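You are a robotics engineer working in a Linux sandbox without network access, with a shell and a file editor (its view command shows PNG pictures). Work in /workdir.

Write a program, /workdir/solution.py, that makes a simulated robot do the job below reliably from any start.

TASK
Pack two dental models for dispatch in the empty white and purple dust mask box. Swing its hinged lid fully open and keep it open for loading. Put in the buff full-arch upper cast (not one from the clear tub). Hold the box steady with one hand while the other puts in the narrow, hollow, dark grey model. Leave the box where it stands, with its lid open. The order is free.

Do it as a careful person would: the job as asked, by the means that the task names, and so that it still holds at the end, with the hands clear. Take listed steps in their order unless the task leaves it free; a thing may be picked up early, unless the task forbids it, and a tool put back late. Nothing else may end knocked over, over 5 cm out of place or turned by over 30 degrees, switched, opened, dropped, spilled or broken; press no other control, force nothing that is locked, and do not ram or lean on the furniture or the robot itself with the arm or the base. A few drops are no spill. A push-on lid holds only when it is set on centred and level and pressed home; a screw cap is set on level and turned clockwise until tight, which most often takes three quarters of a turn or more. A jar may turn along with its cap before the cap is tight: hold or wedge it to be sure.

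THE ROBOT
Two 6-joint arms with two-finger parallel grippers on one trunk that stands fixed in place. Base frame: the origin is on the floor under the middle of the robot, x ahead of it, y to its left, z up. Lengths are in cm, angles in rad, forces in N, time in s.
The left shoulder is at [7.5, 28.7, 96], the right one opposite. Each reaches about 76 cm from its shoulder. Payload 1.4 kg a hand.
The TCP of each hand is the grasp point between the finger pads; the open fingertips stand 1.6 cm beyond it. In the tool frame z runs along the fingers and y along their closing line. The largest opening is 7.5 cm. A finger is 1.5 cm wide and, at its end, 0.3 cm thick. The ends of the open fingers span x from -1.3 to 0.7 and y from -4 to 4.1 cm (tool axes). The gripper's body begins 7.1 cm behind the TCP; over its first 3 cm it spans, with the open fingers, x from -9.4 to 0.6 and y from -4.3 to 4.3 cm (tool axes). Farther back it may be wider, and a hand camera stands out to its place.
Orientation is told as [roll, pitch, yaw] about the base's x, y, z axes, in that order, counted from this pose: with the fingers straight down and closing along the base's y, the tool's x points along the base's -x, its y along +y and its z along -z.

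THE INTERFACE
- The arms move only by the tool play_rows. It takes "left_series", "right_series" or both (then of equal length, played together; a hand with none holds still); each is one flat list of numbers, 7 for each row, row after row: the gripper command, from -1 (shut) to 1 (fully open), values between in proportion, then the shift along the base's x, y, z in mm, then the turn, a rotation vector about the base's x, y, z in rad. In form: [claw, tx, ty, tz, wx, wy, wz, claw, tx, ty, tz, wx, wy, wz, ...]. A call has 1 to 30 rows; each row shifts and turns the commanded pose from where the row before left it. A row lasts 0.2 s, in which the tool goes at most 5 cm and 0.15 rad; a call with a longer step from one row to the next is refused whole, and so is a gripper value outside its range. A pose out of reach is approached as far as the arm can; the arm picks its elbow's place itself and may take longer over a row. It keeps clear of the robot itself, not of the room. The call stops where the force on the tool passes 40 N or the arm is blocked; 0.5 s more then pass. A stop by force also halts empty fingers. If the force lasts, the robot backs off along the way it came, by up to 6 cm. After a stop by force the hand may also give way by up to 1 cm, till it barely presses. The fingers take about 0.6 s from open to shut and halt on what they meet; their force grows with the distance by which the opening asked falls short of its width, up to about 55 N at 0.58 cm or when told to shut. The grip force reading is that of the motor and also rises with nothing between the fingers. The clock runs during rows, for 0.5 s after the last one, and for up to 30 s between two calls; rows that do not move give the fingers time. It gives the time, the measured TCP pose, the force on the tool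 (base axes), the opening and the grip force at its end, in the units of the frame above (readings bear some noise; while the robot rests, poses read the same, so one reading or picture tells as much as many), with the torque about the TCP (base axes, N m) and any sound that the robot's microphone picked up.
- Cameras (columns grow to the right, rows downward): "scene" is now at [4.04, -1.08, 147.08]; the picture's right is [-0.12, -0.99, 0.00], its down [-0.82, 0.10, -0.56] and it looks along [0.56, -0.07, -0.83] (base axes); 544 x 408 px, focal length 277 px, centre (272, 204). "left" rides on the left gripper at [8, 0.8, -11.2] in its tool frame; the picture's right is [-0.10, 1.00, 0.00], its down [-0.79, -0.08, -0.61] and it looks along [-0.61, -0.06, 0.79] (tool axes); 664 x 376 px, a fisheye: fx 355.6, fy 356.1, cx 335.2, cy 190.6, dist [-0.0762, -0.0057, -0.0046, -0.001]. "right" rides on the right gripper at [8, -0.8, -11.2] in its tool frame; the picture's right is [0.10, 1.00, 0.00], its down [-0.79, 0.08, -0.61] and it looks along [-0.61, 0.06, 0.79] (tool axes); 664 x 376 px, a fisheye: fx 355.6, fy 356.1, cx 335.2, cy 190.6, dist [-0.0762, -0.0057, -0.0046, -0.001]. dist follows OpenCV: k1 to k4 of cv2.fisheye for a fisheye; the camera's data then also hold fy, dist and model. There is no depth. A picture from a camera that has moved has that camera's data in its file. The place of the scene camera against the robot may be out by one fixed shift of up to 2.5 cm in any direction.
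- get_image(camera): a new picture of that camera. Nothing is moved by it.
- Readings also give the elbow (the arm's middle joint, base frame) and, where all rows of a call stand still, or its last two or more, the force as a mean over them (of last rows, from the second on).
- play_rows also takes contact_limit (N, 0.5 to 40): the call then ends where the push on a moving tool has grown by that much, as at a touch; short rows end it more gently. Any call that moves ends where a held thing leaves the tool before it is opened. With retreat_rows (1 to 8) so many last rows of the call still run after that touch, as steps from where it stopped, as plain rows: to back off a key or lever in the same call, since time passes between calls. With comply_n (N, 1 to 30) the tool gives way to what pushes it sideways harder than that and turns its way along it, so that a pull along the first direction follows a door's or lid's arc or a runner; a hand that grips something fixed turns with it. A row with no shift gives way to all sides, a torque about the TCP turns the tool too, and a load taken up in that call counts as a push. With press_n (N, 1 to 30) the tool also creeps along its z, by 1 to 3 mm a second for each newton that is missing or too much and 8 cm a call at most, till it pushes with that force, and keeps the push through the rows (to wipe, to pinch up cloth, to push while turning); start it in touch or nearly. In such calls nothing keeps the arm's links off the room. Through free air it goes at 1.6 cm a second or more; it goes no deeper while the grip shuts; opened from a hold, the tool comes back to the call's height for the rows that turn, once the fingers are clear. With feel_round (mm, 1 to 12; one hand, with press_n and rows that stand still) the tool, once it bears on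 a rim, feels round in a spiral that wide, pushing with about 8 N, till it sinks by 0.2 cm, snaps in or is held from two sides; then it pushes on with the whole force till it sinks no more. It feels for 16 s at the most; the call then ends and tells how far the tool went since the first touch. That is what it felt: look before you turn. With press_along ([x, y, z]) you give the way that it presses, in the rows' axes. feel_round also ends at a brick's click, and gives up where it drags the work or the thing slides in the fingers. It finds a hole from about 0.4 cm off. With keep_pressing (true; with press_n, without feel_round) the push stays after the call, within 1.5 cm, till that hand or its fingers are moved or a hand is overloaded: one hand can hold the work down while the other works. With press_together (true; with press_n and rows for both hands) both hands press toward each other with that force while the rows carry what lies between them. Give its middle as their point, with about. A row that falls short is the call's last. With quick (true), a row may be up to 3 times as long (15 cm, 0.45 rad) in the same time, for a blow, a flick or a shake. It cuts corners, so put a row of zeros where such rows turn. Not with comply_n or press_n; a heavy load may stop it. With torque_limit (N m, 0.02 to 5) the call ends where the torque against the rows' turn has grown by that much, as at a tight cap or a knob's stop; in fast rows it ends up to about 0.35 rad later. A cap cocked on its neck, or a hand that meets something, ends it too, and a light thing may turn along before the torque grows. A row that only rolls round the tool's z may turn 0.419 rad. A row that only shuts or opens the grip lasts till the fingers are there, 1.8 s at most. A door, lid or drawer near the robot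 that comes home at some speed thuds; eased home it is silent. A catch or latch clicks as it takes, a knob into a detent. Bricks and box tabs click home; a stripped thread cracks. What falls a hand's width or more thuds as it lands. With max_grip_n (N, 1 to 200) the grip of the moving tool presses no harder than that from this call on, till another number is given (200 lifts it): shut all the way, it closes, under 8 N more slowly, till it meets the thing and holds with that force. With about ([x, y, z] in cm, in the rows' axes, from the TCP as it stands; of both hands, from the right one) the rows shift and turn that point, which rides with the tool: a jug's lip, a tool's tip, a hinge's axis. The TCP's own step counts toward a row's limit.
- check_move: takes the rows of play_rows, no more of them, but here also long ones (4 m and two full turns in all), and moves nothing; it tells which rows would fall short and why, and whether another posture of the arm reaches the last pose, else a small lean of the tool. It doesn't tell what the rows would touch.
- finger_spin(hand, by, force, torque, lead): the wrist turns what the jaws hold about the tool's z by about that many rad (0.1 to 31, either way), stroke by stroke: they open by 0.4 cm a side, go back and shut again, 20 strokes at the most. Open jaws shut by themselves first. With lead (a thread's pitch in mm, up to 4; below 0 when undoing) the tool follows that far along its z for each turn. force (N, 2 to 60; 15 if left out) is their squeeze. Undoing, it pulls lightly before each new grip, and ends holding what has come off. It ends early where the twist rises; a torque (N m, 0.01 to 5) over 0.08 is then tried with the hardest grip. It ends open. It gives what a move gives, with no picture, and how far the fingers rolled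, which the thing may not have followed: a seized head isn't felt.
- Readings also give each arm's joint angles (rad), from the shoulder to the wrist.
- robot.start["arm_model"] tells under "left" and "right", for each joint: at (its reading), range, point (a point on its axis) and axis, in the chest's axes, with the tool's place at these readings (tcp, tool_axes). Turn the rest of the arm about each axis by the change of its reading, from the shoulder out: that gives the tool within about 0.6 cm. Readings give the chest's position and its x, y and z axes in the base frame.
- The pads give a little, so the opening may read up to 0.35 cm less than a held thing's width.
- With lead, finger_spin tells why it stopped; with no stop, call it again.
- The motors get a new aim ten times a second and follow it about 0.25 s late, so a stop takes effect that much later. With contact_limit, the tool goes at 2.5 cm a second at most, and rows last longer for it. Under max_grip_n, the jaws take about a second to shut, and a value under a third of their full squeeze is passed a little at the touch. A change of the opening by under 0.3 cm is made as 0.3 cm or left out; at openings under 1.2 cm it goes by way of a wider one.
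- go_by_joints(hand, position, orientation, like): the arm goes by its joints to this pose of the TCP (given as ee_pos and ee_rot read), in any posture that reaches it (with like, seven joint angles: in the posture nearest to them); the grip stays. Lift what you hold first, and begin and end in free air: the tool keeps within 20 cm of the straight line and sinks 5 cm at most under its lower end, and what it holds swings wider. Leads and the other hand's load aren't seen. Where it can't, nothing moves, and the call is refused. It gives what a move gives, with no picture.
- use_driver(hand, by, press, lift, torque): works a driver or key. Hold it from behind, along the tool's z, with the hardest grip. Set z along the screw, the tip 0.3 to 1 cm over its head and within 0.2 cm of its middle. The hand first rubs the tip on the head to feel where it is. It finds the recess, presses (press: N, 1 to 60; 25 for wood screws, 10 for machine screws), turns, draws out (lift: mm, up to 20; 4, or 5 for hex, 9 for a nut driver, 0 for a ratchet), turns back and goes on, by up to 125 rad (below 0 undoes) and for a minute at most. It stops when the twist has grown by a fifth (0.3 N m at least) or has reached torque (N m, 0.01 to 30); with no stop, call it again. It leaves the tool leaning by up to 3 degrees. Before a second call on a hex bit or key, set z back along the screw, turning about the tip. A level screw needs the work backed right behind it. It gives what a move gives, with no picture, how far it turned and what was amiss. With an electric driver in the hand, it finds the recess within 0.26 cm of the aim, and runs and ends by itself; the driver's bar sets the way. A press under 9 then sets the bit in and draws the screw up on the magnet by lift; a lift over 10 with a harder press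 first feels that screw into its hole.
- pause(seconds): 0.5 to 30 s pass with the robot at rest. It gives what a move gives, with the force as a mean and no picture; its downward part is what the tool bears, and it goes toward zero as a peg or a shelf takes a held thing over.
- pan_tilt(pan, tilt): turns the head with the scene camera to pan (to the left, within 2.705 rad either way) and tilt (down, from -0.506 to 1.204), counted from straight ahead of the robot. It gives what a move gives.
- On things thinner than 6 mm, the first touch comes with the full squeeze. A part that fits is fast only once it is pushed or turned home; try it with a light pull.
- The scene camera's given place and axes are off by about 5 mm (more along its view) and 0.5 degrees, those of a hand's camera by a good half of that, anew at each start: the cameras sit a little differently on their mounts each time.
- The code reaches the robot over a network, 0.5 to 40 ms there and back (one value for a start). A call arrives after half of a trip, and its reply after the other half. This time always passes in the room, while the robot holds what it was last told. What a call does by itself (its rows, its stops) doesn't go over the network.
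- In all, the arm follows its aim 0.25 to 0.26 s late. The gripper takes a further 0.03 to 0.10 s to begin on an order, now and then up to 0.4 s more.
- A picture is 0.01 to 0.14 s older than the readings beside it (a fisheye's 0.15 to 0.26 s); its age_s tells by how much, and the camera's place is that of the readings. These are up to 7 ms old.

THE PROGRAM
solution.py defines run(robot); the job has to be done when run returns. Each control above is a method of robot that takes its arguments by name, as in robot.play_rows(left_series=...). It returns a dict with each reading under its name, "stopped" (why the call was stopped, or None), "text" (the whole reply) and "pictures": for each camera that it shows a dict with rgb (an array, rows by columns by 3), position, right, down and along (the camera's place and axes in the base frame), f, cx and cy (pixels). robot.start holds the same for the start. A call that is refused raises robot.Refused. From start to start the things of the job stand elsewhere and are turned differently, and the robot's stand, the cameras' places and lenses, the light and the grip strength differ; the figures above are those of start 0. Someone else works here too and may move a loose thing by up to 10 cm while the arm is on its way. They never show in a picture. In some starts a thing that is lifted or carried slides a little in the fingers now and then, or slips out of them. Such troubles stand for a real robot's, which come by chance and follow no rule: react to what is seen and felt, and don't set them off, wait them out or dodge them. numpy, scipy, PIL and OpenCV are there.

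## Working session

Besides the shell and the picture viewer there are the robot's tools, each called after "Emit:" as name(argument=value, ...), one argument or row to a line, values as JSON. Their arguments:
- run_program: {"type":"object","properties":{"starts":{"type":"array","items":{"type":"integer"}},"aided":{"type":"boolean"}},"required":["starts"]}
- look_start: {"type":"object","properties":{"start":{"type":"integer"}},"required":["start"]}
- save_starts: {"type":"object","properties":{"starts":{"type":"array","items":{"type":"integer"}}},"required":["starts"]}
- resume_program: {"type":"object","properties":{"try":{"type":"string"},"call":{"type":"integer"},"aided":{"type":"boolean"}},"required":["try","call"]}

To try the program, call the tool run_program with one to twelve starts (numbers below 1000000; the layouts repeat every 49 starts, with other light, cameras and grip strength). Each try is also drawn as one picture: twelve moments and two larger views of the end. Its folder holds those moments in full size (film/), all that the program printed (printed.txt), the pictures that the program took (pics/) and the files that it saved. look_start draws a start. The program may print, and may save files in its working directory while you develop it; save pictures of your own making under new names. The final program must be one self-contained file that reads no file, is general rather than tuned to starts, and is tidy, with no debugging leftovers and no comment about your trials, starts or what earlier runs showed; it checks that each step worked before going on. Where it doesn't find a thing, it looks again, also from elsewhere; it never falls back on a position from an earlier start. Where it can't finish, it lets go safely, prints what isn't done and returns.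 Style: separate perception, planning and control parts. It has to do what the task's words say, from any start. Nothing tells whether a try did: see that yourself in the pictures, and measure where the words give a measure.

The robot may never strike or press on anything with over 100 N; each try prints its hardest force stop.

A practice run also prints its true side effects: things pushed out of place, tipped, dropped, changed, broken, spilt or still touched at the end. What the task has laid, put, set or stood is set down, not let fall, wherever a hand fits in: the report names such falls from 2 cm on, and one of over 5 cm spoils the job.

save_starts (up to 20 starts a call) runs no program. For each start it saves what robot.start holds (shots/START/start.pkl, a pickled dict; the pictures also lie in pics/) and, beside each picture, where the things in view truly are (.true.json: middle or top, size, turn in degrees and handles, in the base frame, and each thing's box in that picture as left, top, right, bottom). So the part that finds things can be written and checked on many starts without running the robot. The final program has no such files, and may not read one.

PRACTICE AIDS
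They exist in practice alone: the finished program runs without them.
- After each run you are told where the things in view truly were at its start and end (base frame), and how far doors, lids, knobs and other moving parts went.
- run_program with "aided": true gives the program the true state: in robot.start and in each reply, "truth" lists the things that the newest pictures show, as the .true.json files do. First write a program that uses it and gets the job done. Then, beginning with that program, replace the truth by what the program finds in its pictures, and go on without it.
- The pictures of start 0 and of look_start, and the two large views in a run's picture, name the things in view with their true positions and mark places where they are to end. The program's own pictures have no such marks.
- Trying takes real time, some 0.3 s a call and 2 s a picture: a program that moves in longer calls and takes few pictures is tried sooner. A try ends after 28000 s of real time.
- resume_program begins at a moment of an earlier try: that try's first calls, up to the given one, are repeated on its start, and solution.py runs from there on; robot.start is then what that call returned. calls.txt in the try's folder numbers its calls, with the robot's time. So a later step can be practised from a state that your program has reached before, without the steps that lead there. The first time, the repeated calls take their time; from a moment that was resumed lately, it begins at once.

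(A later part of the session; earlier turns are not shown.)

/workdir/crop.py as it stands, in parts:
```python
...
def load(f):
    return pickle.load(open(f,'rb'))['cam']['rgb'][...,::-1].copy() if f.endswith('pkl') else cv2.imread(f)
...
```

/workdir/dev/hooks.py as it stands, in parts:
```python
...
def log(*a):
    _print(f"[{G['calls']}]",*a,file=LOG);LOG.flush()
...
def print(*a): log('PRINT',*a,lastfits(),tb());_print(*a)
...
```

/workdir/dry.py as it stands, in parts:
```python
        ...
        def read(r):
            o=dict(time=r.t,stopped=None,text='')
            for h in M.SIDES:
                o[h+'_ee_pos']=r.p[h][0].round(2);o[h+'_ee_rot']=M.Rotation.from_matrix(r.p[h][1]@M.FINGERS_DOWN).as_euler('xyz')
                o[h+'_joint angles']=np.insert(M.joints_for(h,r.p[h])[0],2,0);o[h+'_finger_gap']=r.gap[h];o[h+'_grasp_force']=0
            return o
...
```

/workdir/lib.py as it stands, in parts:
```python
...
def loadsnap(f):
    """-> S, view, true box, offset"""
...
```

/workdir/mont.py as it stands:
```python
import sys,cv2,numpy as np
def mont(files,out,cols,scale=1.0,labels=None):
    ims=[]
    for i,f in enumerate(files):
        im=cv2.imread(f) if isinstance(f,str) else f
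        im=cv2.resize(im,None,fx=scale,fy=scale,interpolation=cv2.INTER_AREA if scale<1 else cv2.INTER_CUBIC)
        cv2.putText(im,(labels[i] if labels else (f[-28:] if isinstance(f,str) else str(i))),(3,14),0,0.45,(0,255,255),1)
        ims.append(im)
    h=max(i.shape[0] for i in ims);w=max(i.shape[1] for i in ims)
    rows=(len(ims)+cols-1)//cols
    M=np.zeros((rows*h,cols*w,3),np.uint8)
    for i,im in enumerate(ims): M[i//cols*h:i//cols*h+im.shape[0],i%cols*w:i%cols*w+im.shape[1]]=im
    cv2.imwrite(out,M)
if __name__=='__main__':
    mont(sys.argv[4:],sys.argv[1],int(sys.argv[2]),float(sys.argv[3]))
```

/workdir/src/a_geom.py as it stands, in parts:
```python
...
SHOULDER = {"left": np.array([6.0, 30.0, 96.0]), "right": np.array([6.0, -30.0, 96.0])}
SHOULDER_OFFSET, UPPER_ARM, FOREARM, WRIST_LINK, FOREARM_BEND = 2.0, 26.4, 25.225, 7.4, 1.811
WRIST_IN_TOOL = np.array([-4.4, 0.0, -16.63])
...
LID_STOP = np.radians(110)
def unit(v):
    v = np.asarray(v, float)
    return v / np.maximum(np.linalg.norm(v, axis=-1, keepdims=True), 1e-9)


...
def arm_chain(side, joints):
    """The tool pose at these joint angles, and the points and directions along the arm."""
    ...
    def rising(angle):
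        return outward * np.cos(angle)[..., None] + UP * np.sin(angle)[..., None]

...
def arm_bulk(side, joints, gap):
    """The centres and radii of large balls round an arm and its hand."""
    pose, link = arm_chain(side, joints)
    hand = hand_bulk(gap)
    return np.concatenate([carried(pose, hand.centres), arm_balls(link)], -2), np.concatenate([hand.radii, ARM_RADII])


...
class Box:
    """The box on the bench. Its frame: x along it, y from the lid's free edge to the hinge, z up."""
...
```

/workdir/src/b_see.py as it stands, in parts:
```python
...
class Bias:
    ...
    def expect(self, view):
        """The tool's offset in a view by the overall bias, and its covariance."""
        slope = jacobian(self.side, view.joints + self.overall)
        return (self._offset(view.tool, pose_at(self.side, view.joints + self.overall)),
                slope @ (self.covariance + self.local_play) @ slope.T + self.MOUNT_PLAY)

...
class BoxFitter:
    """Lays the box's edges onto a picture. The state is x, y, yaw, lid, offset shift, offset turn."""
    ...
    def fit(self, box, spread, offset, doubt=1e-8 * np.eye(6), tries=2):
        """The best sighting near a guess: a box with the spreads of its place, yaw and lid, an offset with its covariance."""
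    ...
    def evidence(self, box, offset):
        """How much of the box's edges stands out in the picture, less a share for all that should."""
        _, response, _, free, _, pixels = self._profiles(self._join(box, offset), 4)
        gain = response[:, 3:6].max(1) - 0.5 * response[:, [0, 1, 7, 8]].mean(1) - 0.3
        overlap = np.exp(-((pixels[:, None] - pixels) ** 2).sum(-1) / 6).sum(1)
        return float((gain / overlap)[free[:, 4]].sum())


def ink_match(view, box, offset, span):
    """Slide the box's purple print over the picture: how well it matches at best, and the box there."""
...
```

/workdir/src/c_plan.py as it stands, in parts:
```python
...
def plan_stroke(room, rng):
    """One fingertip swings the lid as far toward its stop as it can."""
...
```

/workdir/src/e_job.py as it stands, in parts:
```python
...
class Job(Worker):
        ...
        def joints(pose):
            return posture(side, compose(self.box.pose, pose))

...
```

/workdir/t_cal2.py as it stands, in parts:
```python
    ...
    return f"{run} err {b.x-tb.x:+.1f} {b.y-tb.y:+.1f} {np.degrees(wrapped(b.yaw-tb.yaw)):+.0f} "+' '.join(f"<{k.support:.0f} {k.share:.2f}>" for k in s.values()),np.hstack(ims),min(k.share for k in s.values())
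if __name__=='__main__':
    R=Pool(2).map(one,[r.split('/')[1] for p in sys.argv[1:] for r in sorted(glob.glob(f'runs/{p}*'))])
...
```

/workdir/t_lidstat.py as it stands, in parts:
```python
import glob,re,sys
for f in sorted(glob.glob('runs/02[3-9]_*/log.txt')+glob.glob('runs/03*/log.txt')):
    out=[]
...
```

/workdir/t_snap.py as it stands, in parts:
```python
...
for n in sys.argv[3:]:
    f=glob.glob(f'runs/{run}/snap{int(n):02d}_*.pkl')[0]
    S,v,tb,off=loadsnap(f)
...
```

```bash
cd /workdir && sed -n 30,250p src/a_geom.py
```

```text
JOINT_LOW = np.array([-2.583, -1.536, 0.035, -1.536, 0.035, -2.059])
JOINT_HIGH = np.array([3.019, 2.059, 3.054, 1.536, 3.107, 2.059])
FINGERS_DOWN = np.diag([-1.0, 1.0, -1.0])
TRUNK_FRONT, TRUNK_HALF_WIDTH, TRUNK_TOP = 15.5, 42.0, 108.0
FULL_GAP = 7.5
TIP = np.array([-0.4, 0.0, 1.65])
LENS = np.array([8.0, 0.0, -11.2])
LENS_TILT = 0.657
UP = np.array([0.0, 0.0, 1.0])

# Sections through one finger: tool z, least and greatest tool x, thickness.
FINGER = np.array([[1.65, -1.1, 0.3, 0.35], [0.0, -2.6, 0.4, 0.7], [-2.0, -4.4, 0.55, 1.15],
                   [-4.0, -6.7, 0.7, 2.0], [-5.5, -9.6, 0.8, 2.7], [-7.2, -9.8, 0.9, 2.8]])

BENCH_Z = 74.0
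HALF_LENGTH, HALF_WIDTH, RIM, CARD = 9.25, 4.6, 6.8, 0.13
LID_DEPTH = 2 * HALF_WIDTH
LID_STOP = np.radians(110)


def unit(v):
    v = np.asarray(v, float)
    return v / np.maximum(np.linalg.norm(v, axis=-1, keepdims=True), 1e-9)


def rotation(vector):
    """Matrices for rotation vectors of any leading shape."""
    vector = np.asarray(vector, float)
    return Rotation.from_rotvec(vector.reshape(-1, 3)).as_matrix().reshape(vector.shape + (3,))


def turn_between(first_axes, second_axes):
    return Rotation.from_matrix(second_axes @ transposed(first_axes)).as_rotvec()


def about(axis, angle):
    """Matrices that turn by the given angles about coordinate axis 0, 1 or 2."""
    angle = np.asarray(angle, float)
    matrix = np.zeros(angle.shape + (3, 3))
    i, j = (axis + 1) % 3, (axis + 2) % 3
    matrix[..., axis, axis] = 1
    matrix[..., i, i] = matrix[..., j, j] = np.cos(angle)
    matrix[..., j, i] = np.sin(angle)
    matrix[..., i, j] = -np.sin(angle)
    return matrix


def turned(matrix, vector):
    return (matrix @ np.asarray(vector, float)[..., None])[..., 0]


def transposed(matrix):
    return np.swapaxes(matrix, -1, -2)


def compose(outer, inner):
    return outer[0] + turned(outer[1], inner[0]), outer[1] @ inner[1]


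def inverse(pose):
    back = transposed(pose[1])
    return -turned(back, pose[0]), back


def carried(pose, points):
    """Points given in the frame of a pose (or of many poses), seen from outside it."""
    return points @ transposed(pose[1]).astype(points.dtype) + pose[0][..., None, :].astype(points.dtype)


def tip_of(pose):
    return pose[0] + turned(pose[1], TIP)


def wrapped(angle):
    return (angle + np.pi) % (2 * np.pi) - np.pi


def tool_axes(heading, lean, sway, roll):
    """Tool axes that lean outward along a heading, sway to its side and roll about the fingers."""
    return about(2, heading) @ about(1, -np.asarray(lean)) @ about(0, sway) @ FINGERS_DOWN @ about(2, roll)


def joints_for(side, pose):
    """Joint angles for tool poses, or as near as the arm gets, and how many cm it could still stretch."""
    position, axes = pose
    sign = JOINT_SIGN[side]
    wrist = position + axes @ WRIST_IN_TOOL - SHOULDER[side]
    heading = np.arctan2(wrist[..., 1], wrist[..., 0])
    cos, sin = np.cos(heading)[..., None], np.sin(heading)[..., None]
    outward = axes[..., 0, :] * cos + axes[..., 1, :] * sin
    across = axes[..., 1, :] * cos - axes[..., 0, :] * sin
    pitch = np.arctan2(axes[..., 2, 2], outward[..., 2])
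    out = np.hypot(wrist[..., 0], wrist[..., 1]) - SHOULDER_OFFSET - WRIST_LINK * np.cos(pitch)
    up = wrist[..., 2] - WRIST_LINK * np.sin(pitch)
    spare, slope = UPPER_ARM + FOREARM - np.hypot(out, up), np.arctan2(up, out)
    span = UPPER_ARM + FOREARM - np.maximum(spare, 0.2)
    excess = UPPER_ARM ** 2 - FOREARM ** 2
    at_shoulder = np.arccos(np.clip((span ** 2 + excess) / (2 * UPPER_ARM * span), -1, 1))
    at_wrist = np.arccos(np.clip((span ** 2 - excess) / (2 * FOREARM * span), -1, 1))
    lift = np.pi / 2 - slope - at_shoulder
    elbow = FOREARM_BEND - lift - slope + at_wrist
    joints = np.stack([sign * heading, lift, elbow, np.pi / 2 - lift - elbow - pitch,
                       np.pi / 2 - sign * np.arcsin(np.clip(across[..., 2], -1, 1)),
                       sign * np.arctan2(across[..., 0], across[..., 1])], -1)
    return joints, spare


def posture(side, pose):
    return joints_for(side, pose)[0]


def arm_chain(side, joints):
    """The tool pose at these joint angles, and the points and directions along the arm."""
    q = np.moveaxis(np.asarray(joints, float), -1, 0)
    sign = JOINT_SIGN[side]
    plane = about(2, sign * q[0])
    outward, across = plane[..., 0], plane[..., 1]

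    def rising(angle):
        return outward * np.cos(angle)[..., None] + UP * np.sin(angle)[..., None]

    pitch = np.pi / 2 - q[1] - q[2] - q[3]
    elbow = SHOULDER[side] + SHOULDER_OFFSET * outward + UPPER_ARM * rising(np.pi / 2 - q[1])
    knuckle = elbow + FOREARM * rising(FOREARM_BEND - q[1] - q[2])
    wrist = knuckle + WRIST_LINK * rising(pitch)
    axes = tool_axes(sign * q[0], pitch + np.pi / 2, -sign * (q[4] - np.pi / 2), sign * q[5])
    links = dict(elbow=elbow, knuckle=knuckle, wrist=wrist, across=across, back=rising(pitch + np.pi / 2))
    return (wrist - axes @ WRIST_IN_TOOL, axes), links


def pose_at(side, joints):
    return arm_chain(side, joints)[0]


def jacobian(side, joints):
    """How the TCP shifts and turns with each joint."""
    (place, axes), (places, turns) = pose_at(side, joints), pose_at(side, joints + 1e-4 * np.eye(6))
    return 1e4 * np.hstack([places - place, turn_between(axes, turns)]).T


ARM_RADII = np.array([4.2, 4.2, 4.4, 4.4, 4.2, 4.2, 4.0, 4.0])


def arm_balls(link):
    """Centres of the balls (of ARM_RADII) that cover the wrist motors and the forearm."""
    wrist, knuckle, elbow = link["wrist"], link["knuckle"], link["elbow"]
    return np.stack([wrist + 4 * link["back"], wrist + 7.5 * link["back"],
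                     knuckle + 3.5 * link["across"], knuckle - 3.5 * link["across"],
                     (wrist + knuckle) / 2 + 2 * link["back"]]
                    + [knuckle + share * (elbow - knuckle) for share in (0.25, 0.5, 0.75)], -2)


def finger_section(z):
    return [np.interp(-z, -FINGER[:, 0], FINGER[:, k]) for k in (1, 2, 3)]


def outline(low, high, z, spacing):
    """Points round a rectangle in a plane of constant z, corners included."""
    xs, ys = (np.linspace(a, b, int(np.ceil((b - a) / spacing)) + 1) for a, b in zip(low, high))
    return [(x, y, z) for x in xs for y in ys if x in xs[[0, -1]] or y in ys[[0, -1]]]


@dataclass(frozen=True)
class Cloud:
    """Balls in the frame of a tool or thing; those of no radius are points on its surface."""
    centres: np.ndarray
    radii: np.ndarray

    @staticmethod
    def of(balls):
        balls = np.array(balls, np.float32)
        return Cloud(balls[:, :3], balls[:, 3])

    def part(self, keep):
        return Cloud(self.centres[keep], self.radii[keep])

    def joined(self, points):
        return Cloud(np.vstack([self.centres, np.float32(points)]), np.pad(self.radii, (0, len(points))))


@lru_cache(maxsize=None)
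def hand_cloud(gap, spacing=0.9):
    """The hand's surface, padded more the farther it lies from the fingertips."""
    points = []
    for z in np.linspace(FINGER[0, 0], FINGER[-2, 0], int(7.2 / spacing) + 1):
        low, high, thick = finger_section(z)
        step = spacing * (1.0 if z > -2 else 1.5)
        if gap < 0.5:
            points += outline((low, -thick - gap / 2), (high, thick + gap / 2), z, step)
        else:
            finger = outline((low, gap / 2), (high, gap / 2 + thick), z, step)
            points += finger + [(x, -y, z) for x, y, z in finger]
    for z in (-7.2, -9.4):
        points += outline((-9.5, -4.4), (0.7, 4.4), z, 1.7 * spacing)
    balls = [(*point, 0.04 * max(-point[2], 0)) for point in points]
    balls += [(x, 0, -8.6, 1.8) for x in (-7.5, -4.4, -1.3)] + [(-8, 0, -10.5, 2.6)]
    balls += [(-4.4, 0, z, 3.8) for z in (-11, -13.5, -16, -18.5)]
    balls += [(x, 0, -13, 1.4) for x in np.arange(-1, 7, 1.5)]
    balls += [(8.3, y, -12.5, 2.3) for y in (-0.8, 0.8)]
    return Cloud.of(balls)


@lru_cache(maxsize=None)
def hand_bulk(gap):
    """A few large balls that cover the hand."""
    finger = [(-0.8, 0.6, 1.3), (-1.7, -1.8, 2.3), (-1.4, -4.6, 2.5), (-5, -4.8, 2.8)]
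    return Cloud.of([(x, sign * (gap / 2 + 0.3), z, radius) for x, z, radius in finger for sign in (-1, 1)]
                    + [(x, y, -8, 3.1) for x in (-7.4, -1.6) for y in (-2.2, 2.2)]
                    + [(-4.4, 0, -12.5, 3.6), (-4.4, 0, -17, 3.6), (2.5, 0, -13, 1.8), (5.5, 0, -13, 1.8),
                       (8.3, 0, -12.5, 2.7)])


def arm_bulk(side, joints, gap):
    """The centres and radii of large balls round an arm and its hand."""
    pose, link = arm_chain(side, joints)
    hand = hand_bulk(gap)
    return np.concatenate([carried(pose, hand.centres), arm_balls(link)], -2), np.concatenate([hand.radii, ARM_RADII])


def coordinates(pose, points):
    """The x, y and z of points carried by many poses, each as an array of poses by points."""
```

```bash
cd /workdir && grep -l "meet the other" runs/*/log.txt; cat > t_x.py <<'E'
from lib import *
J=pickle.load(open('runs/029_start61/joints.pkl','rb'))
cur={}
for c,h,q0,aim,q1,hd,_,n in J:
    cur[h]=q1
    if 86<=c<=101 and len(cur)==2:
        a,b=arm_bulk('left',cur['left'],0),arm_bulk('right',cur['right'],7.5)
        D=np.linalg.norm(a[0][:,None]-b[0][None],axis=-1)-a[1][:,None]-b[1][None]
        i,j=np.unravel_index(D.argmin(),D.shape)
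        print(c,h,n,D.min().round(2),i,j,a[0][i],a[1][i],b[0][j],b[1][j],np.abs(aim-q1).max().round(2))
E
python t_x.py
```

```text
runs/029_start61/log.txt
86 left 2 32.44 18 3 [ 45.92 -17.42  93.55] 4.2 [ 24.46 -46.97 107.05] 2.299999952316284 0.02
87 left 2 32.45 18 3 [ 45.92 -17.41  93.51] 4.2 [ 24.46 -46.97 107.05] 2.299999952316284 0.03
88 right 2 32.44 18 3 [ 45.92 -17.41  93.51] 4.2 [ 24.41 -46.91 107.06] 2.299999952316284 0.01
90 right 39 3.09 24 11 [28.16  3.67 94.61] 4.0 [36.56  9.38 93.61] 3.0999999046325684 0.04
92 right 2 3.09 24 11 [28.16  3.67 94.61] 4.0 [36.54  9.36 93.51] 3.0999999046325684 0.02
93 right 16 3.09 24 11 [28.16  3.67 94.61] 4.0 [36.54  9.36 93.51] 3.0999999046325684 0.0
94 left 2 3.15 24 11 [28.11  3.63 94.59] 4.0 [36.54  9.36 93.51] 3.0999999046325684 0.03
95 left 6 3.15 24 11 [28.11  3.63 94.59] 4.0 [36.54  9.36 93.51] 3.0999999046325684 0.13
97 right 37 31.86 18 3 [ 45.81 -17.48  93.56] 4.2 [ 24.   -46.47 106.03] 2.299999952316284 0.04
99 left 56 58.57 24 24 [  8.6   33.79 122.72] 4.0 [  8.11 -32.77 123.55] 4.0 0.0
100 right 3 58.76 24 24 [  8.6   33.79 122.72] 4.0 [  8.26 -32.96 123.69] 4.0 0.02
101 left 7 58.8 24 24 [  8.89  33.84 124.07] 4.0 [  8.26 -32.96 123.69] 4.0 0.02
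```

```bash
cd /workdir && cat > t_x.py <<'E'
from lib import *
def full(side,q,gap):
    c,r=arm_bulk(side,q,gap);link=arm_chain(side,q)[1]
    e=link['elbow'];s=SHOULDER[side]
    return np.vstack([c,[e,e+.33*(s-e),e+.66*(s-e)]]),np.r_[r,4,4,4]
res=[]
for f in sorted(glob.glob('runs/*/joints.pkl')):
    J=pickle.load(open(f,'rb'));cur={};best={}
    for row in J:
        c,h,q0,aim,q1=row[:5]
        cur[h]=q1
        if len(cur)==2 and c>6:
            a,b=full('left',cur['left'],0),full('right',cur['right'],0)
            D=np.linalg.norm(a[0][:,None]-b[0][None],axis=-1)-a[1][:,None]-b[1][None]
            G=dict(f=slice(0,8),h=slice(8,17),w=slice(17,22),a=slice(22,25),e=slice(25,28))
            for k,s in G.items():
                for k2,s2 in G.items():
                    kk=''.join(sorted(k+k2));d=D[s,s2].min()
                    if d<best.get(kk,(99,))[0]: best[kk]=(d,c)
    for k,(d,c) in best.items(): res.append((k,d,f.split('/')[1],c))
for k in sorted({r[0] for r in res}):
    print(k,' '.join(f"{d:.1f}({f[1:3]}_{f[9:]}:{c})" for _,d,f,c in sorted(r for r in res if r[0]==k)[:6]))
E
python t_x.py
```

```text
aa 7.0(29_61:92) 9.7(18_22:120) 12.9(18_8:107) 13.5(29_79:140) 14.0(19_11:206) 14.6(16_22:147)
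ae 6.3(29_61:92) 11.1(18_22:120) 13.2(18_8:107) 13.8(25_76:98) 15.5(16_22:147) 19.1(18_2:49)
af 7.2(29_61:90) 9.7(18_22:120) 10.2(25_75:93) 10.5(16_22:147) 10.6(18_0:114) 10.9(14_3:116)
ah 3.1(29_61:92) 5.8(18_22:120) 6.9(16_22:147) 7.0(14_3:116) 7.3(25_75:93) 7.3(18_0:96)
aw -0.9(18_22:120) -0.1(18_8:107) 1.4(16_22:147) 2.3(25_76:99) 5.1(18_2:49) 5.4(14_3:116)
ee 18.4(29_61:94) 23.6(18_22:120) 25.8(18_8:99) 28.9(16_22:143) 28.9(29_79:140) 29.6(14_22:36)
ef 8.8(29_61:90) 13.0(18_8:107) 18.2(25_76:99) 20.9(27_104:18) 21.7(18_22:120) 22.2(25_67:111)
eh 3.3(29_61:92) 8.5(18_8:107) 10.1(25_76:99) 11.3(18_22:120) 13.6(16_22:147) 17.1(18_2:50)
ew 2.3(18_8:107) 3.4(25_76:99) 4.9(29_61:92) 6.7(18_22:120) 9.5(16_22:147) 13.3(19_10:136)
ff 2.2(18_8:27) 2.3(18_22:31) 2.8(29_61:29) 2.9(25_76:27) 3.0(25_75:27) 3.4(29_79:52)
fh 0.2(29_79:52) 0.8(18_22:120) 1.6(18_8:27) 1.6(29_61:29) 1.8(29_99:28) 1.9(28_79:30)
fw 3.8(24_52:114) 4.1(25_62:128) 4.2(25_75:115) 4.4(29_99:140) 4.5(29_62:128) 4.8(18_0:114)
hh 0.1(29_79:136) 1.3(18_22:31) 1.4(25_67:120) 1.6(14_1:93) 1.8(29_99:133) 2.0(25_75:103)
hw 1.3(18_0:96) 1.3(29_79:137) 1.4(29_99:140) 1.6(25_75:93) 2.3(25_72:110) 2.3(24_52:106)
ww 0.4(29_79:139) 1.6(25_75:102) 2.2(14_3:122) 2.4(29_77:188) 2.5(19_11:204) 2.5(29_99:133)
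```

```bash
cd /workdir && python - <<'E'
import re
s=open('t_x.py').read()
s=s.replace("""    return np.vstack([c,[e,e+.33*(s-e),e+.66*(s-e)]]),np.r_[r,4,4,4]""","""    k=link['knuckle'];d=unit(k-e);n=np.cross(d,link['across']);co=e+6*(n*np.cos(.24)+d*np.sin(.24));assert abs(np.linalg.norm(co-k)-24.5)<.1,np.linalg.norm(co-k)
    c=c.copy();c[22:25]=[k+t*(co-k) for t in (.33,.66,1)]
    return np.vstack([c,[e,e+.33*(s-e),e+.66*(s-e)]]),np.r_[r,4,4,4]""")
open('t_x.py','w').write(s)
E
python t_x.py | grep -E '^(a|e)'
```

```text
aa 2.6(29_61:92) 11.3(18_22:120) 13.8(29_79:140) 13.8(18_8:107) 14.6(19_11:206) 15.0(25_76:99)
ae 8.4(29_61:92) 10.5(18_22:120) 12.6(18_8:104) 13.7(25_76:98) 15.3(16_22:147) 18.9(19_10:135)
af 8.0(29_61:90) 11.9(25_75:93) 11.9(18_0:114) 12.0(18_22:120) 12.0(18_8:121) 12.4(16_22:147)
ah 1.2(29_61:92) 7.9(18_22:120) 8.1(18_2:49) 8.6(19_2:50) 8.7(18_0:114) 8.8(25_75:93)
aw 0.8(29_61:92) 1.8(18_22:120) 2.1(16_22:147) 3.4(18_8:107) 4.8(18_2:49) 5.2(19_2:50)
ee 18.4(29_61:94) 23.6(18_22:120) 25.8(18_8:99) 28.9(16_22:143) 28.9(29_79:140) 29.6(14_22:36)
ef 8.8(29_61:90) 13.0(18_8:107) 18.2(25_76:99) 20.9(27_104:18) 21.7(18_22:120) 22.2(25_67:111)
eh 3.3(29_61:92) 8.5(18_8:107) 10.1(25_76:99) 11.3(18_22:120) 13.6(16_22:147) 17.1(18_2:50)
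ew 2.3(18_8:107) 3.4(25_76:99) 4.9(29_61:92) 6.7(18_22:120) 9.5(16_22:147) 13.3(19_10:136)
```

```bash
cd /workdir && python - <<'E'
s=open('src/a_geom.py').read()
s=s.replace("SHOULDER_OFFSET, UPPER_ARM, FOREARM, WRIST_LINK, FOREARM_BEND = 2.0, 26.4, 25.225, 7.4, 1.811",
"SHOULDER_OFFSET, UPPER_ARM, FOREARM, WRIST_LINK = 2.0, 26.4, 25.225, 7.4\nFOREARM_CRANK, FOREARM_BEND = 6.0, 1.811")
s=s.replace("""    links = dict(elbow=elbow, knuckle=knuckle, wrist=wrist, across=across, back=rising(pitch + np.pi / 2))
""","""    links = dict(shoulder=SHOULDER[side], elbow=elbow, crank=elbow + FOREARM_CRANK * rising(np.pi - q[1] - q[2]),
                 knuckle=knuckle, wrist=wrist, across=across, back=rising(pitch + np.pi / 2))
""")
s=s.replace("ARM_RADII = np.array([4.2, 4.2, 4.4, 4.4, 4.2, 4.2, 4.0, 4.0])","ARM_RADII = np.array([4.2, 4.2, 4.4, 4.4] + [4.2] * 7)")
s=s.replace('''that cover the wrist motors and the forearm."""''','''that cover the wrist motors, the forearm and the elbow."""''')
s=s.replace("""                    + [knuckle + share * (elbow - knuckle) for share in (0.25, 0.5, 0.75)], -2)""",
"""                    + [knuckle + share * (link["crank"] - knuckle) for share in (0.25, 0.5, 0.75, 1.0)]
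                    + [elbow, elbow + (link["shoulder"] - elbow) / 4], -2)""")
open('src/a_geom.py','w').write(s)
E
cat > t_lid3.py <<'E'
from lib import *
import re
from multiprocessing import Pool
def one(a):
    run,n0,n=a
    S,v,tb,off=loadsnap(glob.glob(f'runs/{run}/snap{int(n):02d}_*.pkl')[0]);box=Box(*S['box'])
    S0,v0,_,off0=loadsnap(glob.glob(f'runs/{run}/snap{int(n0):02d}_*.pkl')[0])
    f=BoxFitter(v);f0=BoxFitter(v0);B=S['B'][S['name']];t=time.time()
    lids=np.linspace(0,LID_STOP,12)
    ss=[f.fit(replace(box,lid=l),(0.01,0.001,0.08),*B.expect(v),1) for l in lids]
    s0=[f0.fit(replace(box,lid=l),(0.7,0.08,0.08),off0,tries=1) for l in lids]
    return dict(run=run,n=n,true=np.degrees(tb.lid),est=np.degrees(box.lid),t=time.time()-t,
      hand=np.array([(np.degrees(s.box.lid),s.support,s.share,f.evidence(s.box,s.offset),f0.evidence(s.box,off0)) for s in ss]),
      head=np.array([(np.degrees(s.box.lid),s.support,s.share,f0.evidence(s.box,off0),ink_match(v0,s.box,off0,1)[0]) for s in s0]))
if __name__=='__main__':
    A=[]
    for f in sorted(glob.glob('runs/02[3-9]*/log.txt')+glob.glob('runs/03*/log.txt')):
        for m in re.finditer(r'survey #(\d+)[^\n]*\n[^\n]*plan_stroke[^\n]*\n(?:[^\n]*(?:plan_path|plan_look|follow)[^\n]*\n)*[^\n]*sight_box #(\d+)',open(f).read()):
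            A.append((f.split('/')[1],m[1],m[2]))
    print(len(A))
    R=Pool(2).map(one,A);pickle.dump(R,open('v/lid3.pkl','wb'))
    for r in R:
        H,K=r['hand'],r['head']
        print(r['run'],r['n'],f"true {r['true']:.0f} est {r['est']:.0f} | hand ss {H[np.argmax(H[:,1]*H[:,2]),0]:.0f} ev {H[np.argmax(H[:,3]),0]:.0f} both {H[np.argmax(H[:,3]+H[:,4]),0]:.0f} | head ss {K[np.argmax(K[:,1]*K[:,2]),0]:.0f} ev {K[np.argmax(K[:,3]),0]:.0f} ink {K[np.argmax(K[:,4]),0]:.0f}  {r['t']:.0f}s")
E
export OMP_NUM_THREADS=1 OPENBLAS_NUM_THREADS=1; time python t_lid3.py
```

```text
41multiprocessing.pool.RemoteTraceback: 
"""
Traceback (most recent call last):
  File "/workdir/t_lid3.py", line 8, in one
    f=BoxFitter(v);f0=BoxFitter(v0);B=S['B'][S['name']];t=time.time()
                                      ~~~~~~^^^^^^^^^^^
KeyError: 'scene'
"""

The above exception was the direct cause of the following exception:

Traceback (most recent call last):
  File "/workdir/t_lid3.py", line 21, in <module>
    R=Pool(2).map(one,A);pickle.dump(R,open('v/lid3.pkl','wb'))
KeyError: 'scene'

real	2m0.804s
user	3m29.588s
sys	0m0.893s
```

```bash
cd /workdir && python - <<'E'
s=open('t_lid3.py').read()
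s=s.replace("    S,v,tb,off=loadsnap(glob.glob(f'runs/{run}/snap{int(n):02d}_*.pkl')[0])","    if 'scene' in glob.glob(f'runs/{run}/snap{int(n):02d}_*.pkl')[0]: n=int(n)-1\n    S,v,tb,off=loadsnap(glob.glob(f'runs/{run}/snap{int(n):02d}_*.pkl')[0])")
open('t_lid3.py','w').write(s)
E
export OMP_NUM_THREADS=1 OPENBLAS_NUM_THREADS=1; time python t_lid3.py
```

```text
41
024_start17 8 true 43 est 45 | hand ss 44 ev 43 both 43 | head ss 48 ev 45 ink 41  6s
024_start50 12 true 32 est 30 | hand ss 30 ev 31 both 31 | head ss 29 ev 29 ink 31  6s
024_start52 8 true 43 est 44 | hand ss 43 ev 43 both 43 | head ss 37 ev 44 ink 44  6s
024_start53 15 true 41 est 40 | hand ss 40 ev 41 both 41 | head ss 39 ev 40 ink 90  6s
024_start54 8 true 40 est 39 | hand ss 42 ev 42 both 42 | head ss 39 ev 39 ink 39  6s
024_start55 11 true 24 est 27 | hand ss 25 ev 23 both 23 | head ss 23 ev 27 ink 27  6s
024_start55 39 true 97 est 96 | hand ss 96 ev 96 both 96 | head ss 96 ev 96 ink -20  6s
024_start56 8 true 38 est 38 | hand ss 40 ev 40 both 40 | head ss 34 ev 38 ink 38  6s
024_start58 8 true 36 est 35 | hand ss 36 ev 36 both 36 | head ss 37 ev 35 ink 37  6s
024_start59 10 true 22 est 68 | hand ss 25 ev 21 both 21 | head ss 27 ev 68 ink 27  5s
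024_start59 16 true 20 est 21 | hand ss 21 ev 21 both 21 | head ss 26 ev 21 ink 21  6s
024_start59 18 true 105 est 105 | hand ss 103 ev 104 both 104 | head ss 103 ev 103 ink -19  6s
024_start60 14 true 28 est 25 | hand ss 26 ev 27 both 27 | head ss 22 ev 25 ink 29  6s
025_start61 8 true 44 est 46 | hand ss 44 ev 44 both 44 | head ss 46 ev 46 ink 46  6s
025_start61 18 true 110 est 108 | hand ss 111 ev 111 both 111 | head ss 108 ev 108 ink 108  6s
025_start62 12 true 36 est 36 | hand ss 37 ev 37 both 36 | head ss 35 ev 35 ink 37  6s
025_start63 32 true 22 est 22 | hand ss 22 ev 22 both 22 | head ss 21 ev 22 ink 21  5s
025_start64 8 true 46 est 48 | hand ss 45 ev 45 both 45 | head ss 48 ev 48 ink 40  6s
025_start65 8 true 36 est 38 | hand ss 36 ev 36 both 36 | head ss 36 ev 38 ink 69  6s
025_start67 8 true 22 est 20 | hand ss 22 ev 22 both 22 | head ss 20 ev 20 ink 23  6s
025_start69 18 true 27 est 27 | hand ss 27 ev 27 both 27 | head ss 28 ev 28 ink 28  6s
025_start70 8 true 45 est 44 | hand ss 44 ev 44 both 44 | head ss 41 ev 40 ink 44  5s
025_start72 8 true 41 est 43 | hand ss 42 ev 42 both 42 | head ss 40 ev 43 ink 45  5s
025_start74 11 true 38 est 39 | hand ss 20 ev 20 both 41 | head ss 40 ev 39 ink 40  6s
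025_start75 9 true 40 est 41 | hand ss 38 ev 39 both 39 | head ss 35 ev 41 ink 41  6s
025_start76 8 true 33 est 30 | hand ss 34 ev 34 both 34 | head ss 30 ev 31 ink 34  6s
029_start108 11 true 32 est 58 | hand ss 32 ev 31 both 30 | head ss 31 ev 58 ink 31  7s
029_start108 16 true 31 est 51 | hand ss 32 ev 32 both 32 | head ss 31 ev 51 ink 31  6s
029_start108 18 true 82 est 80 | hand ss 83 ev 82 both 82 | head ss -1 ev 80 ink 81  6s
029_start61 8 true 43 est 45 | hand ss 44 ev 43 both 43 | head ss 41 ev 45 ink 41  6s
029_start61 23 true 110 est 108 | hand ss 110 ev 110 both 110 | head ss 108 ev 108 ink 108  7s
029_start62 8 true 37 est 35 | hand ss 38 ev 38 both 38 | head ss 36 ev 36 ink 38  6s
029_start63 8 true 42 est 40 | hand ss 42 ev 42 both 42 | head ss 40 ev 40 ink 70  7s
029_start77 8 true 17 est 17 | hand ss 17 ev 17 both 17 | head ss 14 ev 17 ink 19  7s
029_start78 12 true 38 est 39 | hand ss 39 ev 39 both 39 | head ss 39 ev 39 ink 39  6s
029_start79 11 true 20 est 21 | hand ss 75 ev 20 both 20 | head ss 20 ev 21 ink 20  6s
029_start80 8 true 39 est 38 | hand ss 39 ev 39 both 39 | head ss 38 ev 38 ink 60  6s
029_start81 9 true 46 est 47 | hand ss 43 ev 43 both 43 | head ss 41 ev 41 ink 41  6s
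029_start82 18 true 21 est 22 | hand ss 22 ev 22 both 22 | head ss 22 ev 19 ink 21  6s
029_start83 8 true 38 est 38 | hand ss 37 ev 39 both 39 | head ss 40 ev 38 ink 40  6s
029_start99 11 true 18 est 18 | hand ss 18 ev 18 both 18 | head ss 19 ev 18 ink 16  6s
real	2m33.410s
user	4m23.325s
sys	0m0.774s
```

```bash
cd /workdir && cat > t_lid4.py <<'E'
from lib import *
import re
from multiprocessing import Pool
def one(a):
    run,n0=a
    S0,v0,tb,off0=loadsnap(glob.glob(f'runs/{run}/snap{int(n0):02d}_*.pkl')[0]);box=Box(*S0['box'])
    f0=BoxFitter(v0)
    s0=[f0.fit(replace(box,lid=l),(0.7,0.08,0.08),off0,tries=1) for l in np.linspace(0,LID_STOP,12)]
    return dict(run=run,n=n0,true=np.degrees(tb.lid),prior=np.degrees(box.lid),
      head=np.array([(np.degrees(s.box.lid),s.support,s.share,f0.evidence(s.box,off0),ink_match(v0,s.box,off0,1)[0]) for s in s0]))
if __name__=='__main__':
    A=[]
    for f in sorted(glob.glob('runs/02[3-9]*/log.txt')+glob.glob('runs/03*/log.txt')):
        k=0
        for m in re.finditer(r'survey #(\d+).*?TRUE.*?lid (\S+)',open(f).read()):
            k+=float(m[2])>107
            if k<3: A.append((f.split('/')[1],m[1]))
    print(len(A))
    R=Pool(2).map(one,A);pickle.dump(R,open('v/lid4.pkl','wb'))
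E
export OMP_NUM_THREADS=1 OPENBLAS_NUM_THREADS=1; time python t_lid4.py; python - <<'E'
import pickle,numpy as np
np.set_printoptions(precision=2,suppress=True,linewidth=200)
R=pickle.load(open('/workdir/v/lid4.pkl','rb'))
for r in R:
    K=r['head']
    if abs(min(K[K[:,3].argmax(),0],110)-r['true'])>6: print(r['run'],r['n'],r['true'],r['prior']);print(K[np.argsort(-K[:,3])[:6]].T)
for a in (0,10,20,40,80):
  for b in (0,.02,.05):
    E=[];M=[]
    for r in R:
        K=r['head'];sc=K[:,3]+a*K[:,4]+b*K[:,1]*K[:,2];e=np.abs(np.minimum(K[:,0],110)-r['true']);E.append(e[sc.argmax()])
        M.append(sc[e<6].max()-sc[e>=9].max() if (e<6).any() else -99)
    print(a,b,(np.array(E)>6).sum(),np.mean(np.minimum(E,6)).round(2),np.sort(M)[:8])
E
```

```text
131
024_start59 9 21.8 41.74152794334374
[[ 68.37  21.25  26.51  18.18  61.19  72.76]
 [214.9  231.85 231.8  230.26 194.56 212.66]
 [  0.92   0.96   1.     0.95   0.84   0.89]
 [ 37.96  37.57  37.47  37.33  36.94  36.71]
 [  0.92   0.95   0.95   0.93   0.93   0.9 ]]
029_start108 10 31.8 41.070284080073705
[[ 57.79  30.88  61.96  27.51  37.26  49.97]
 [235.36 243.4  236.25 243.34 243.37 241.64]
 [  1.01   1.04   1.     1.03   1.04   1.03]
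 [ 52.93  52.32  52.21  52.21  52.02  52.01]
 [  0.96   0.98   0.95   0.97   0.97   0.96]]
029_start108 15 31.4 45.69521421573363
[[ 51.05  36.19  30.46  57.47  27.38  60.88]
 [252.74 258.93 259.6  250.56 259.49 249.8 ]
 [  1.04   1.06   1.06   1.03   1.06   1.03]
 [ 57.54  57.41  57.38  57.38  56.99  56.96]
 [  0.97   0.97   0.98   0.96   0.98   0.96]]
0 0 3 0.82 [-0.61 -0.38 -0.13  0.02  0.26  0.28  0.39  0.49]
0 0.02 1 0.84 [-0.31  0.1   0.16  0.49  0.6   0.62  0.66  0.72]
0 0.05 0 0.88 [0.14 0.48 0.49 1.13 1.13 1.2  1.23 1.57]
10 0 3 0.76 [-0.44 -0.14 -0.05  0.25  0.31  0.37  0.45  0.47]
10 0.02 1 0.73 [-0.14  0.21  0.44  0.46  0.65  0.7   0.78  0.89]
10 0.05 0 0.83 [0.31 0.43 0.6  1.16 1.21 1.37 1.43 1.6 ]
20 0 1 0.66 [-0.27  0.06  0.11  0.35  0.35  0.41  0.48  0.68]
20 0.02 0 0.71 [0.03 0.32 0.4  0.69 0.69 0.76 0.99 1.12]
20 0.05 0 0.79 [0.38 0.48 0.7  1.19 1.2  1.54 1.64 1.73]
40 0 1 0.65 [0.07 0.27 0.28 0.31 0.31 0.42 0.71 0.94]
40 0.02 0 0.64 [0.3  0.37 0.53 0.56 0.65 0.76 1.32 1.36]
40 0.05 0 0.74 [0.29 0.82 0.92 0.97 1.15 1.27 1.71 1.87]
80 0 4 0.82 [-4.6   0.21  0.24  0.56  0.7   0.75  1.2   1.22]
80 0.02 1 0.67 [-4.32  0.22  0.57  0.9   0.96  1.05  1.46  1.53]
80 0.05 1 0.71 [-3.91  0.24  1.08  1.35  1.41  1.5   1.85  1.98]
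real	2m19.094s
user	4m14.707s
sys	0m1.471s
```

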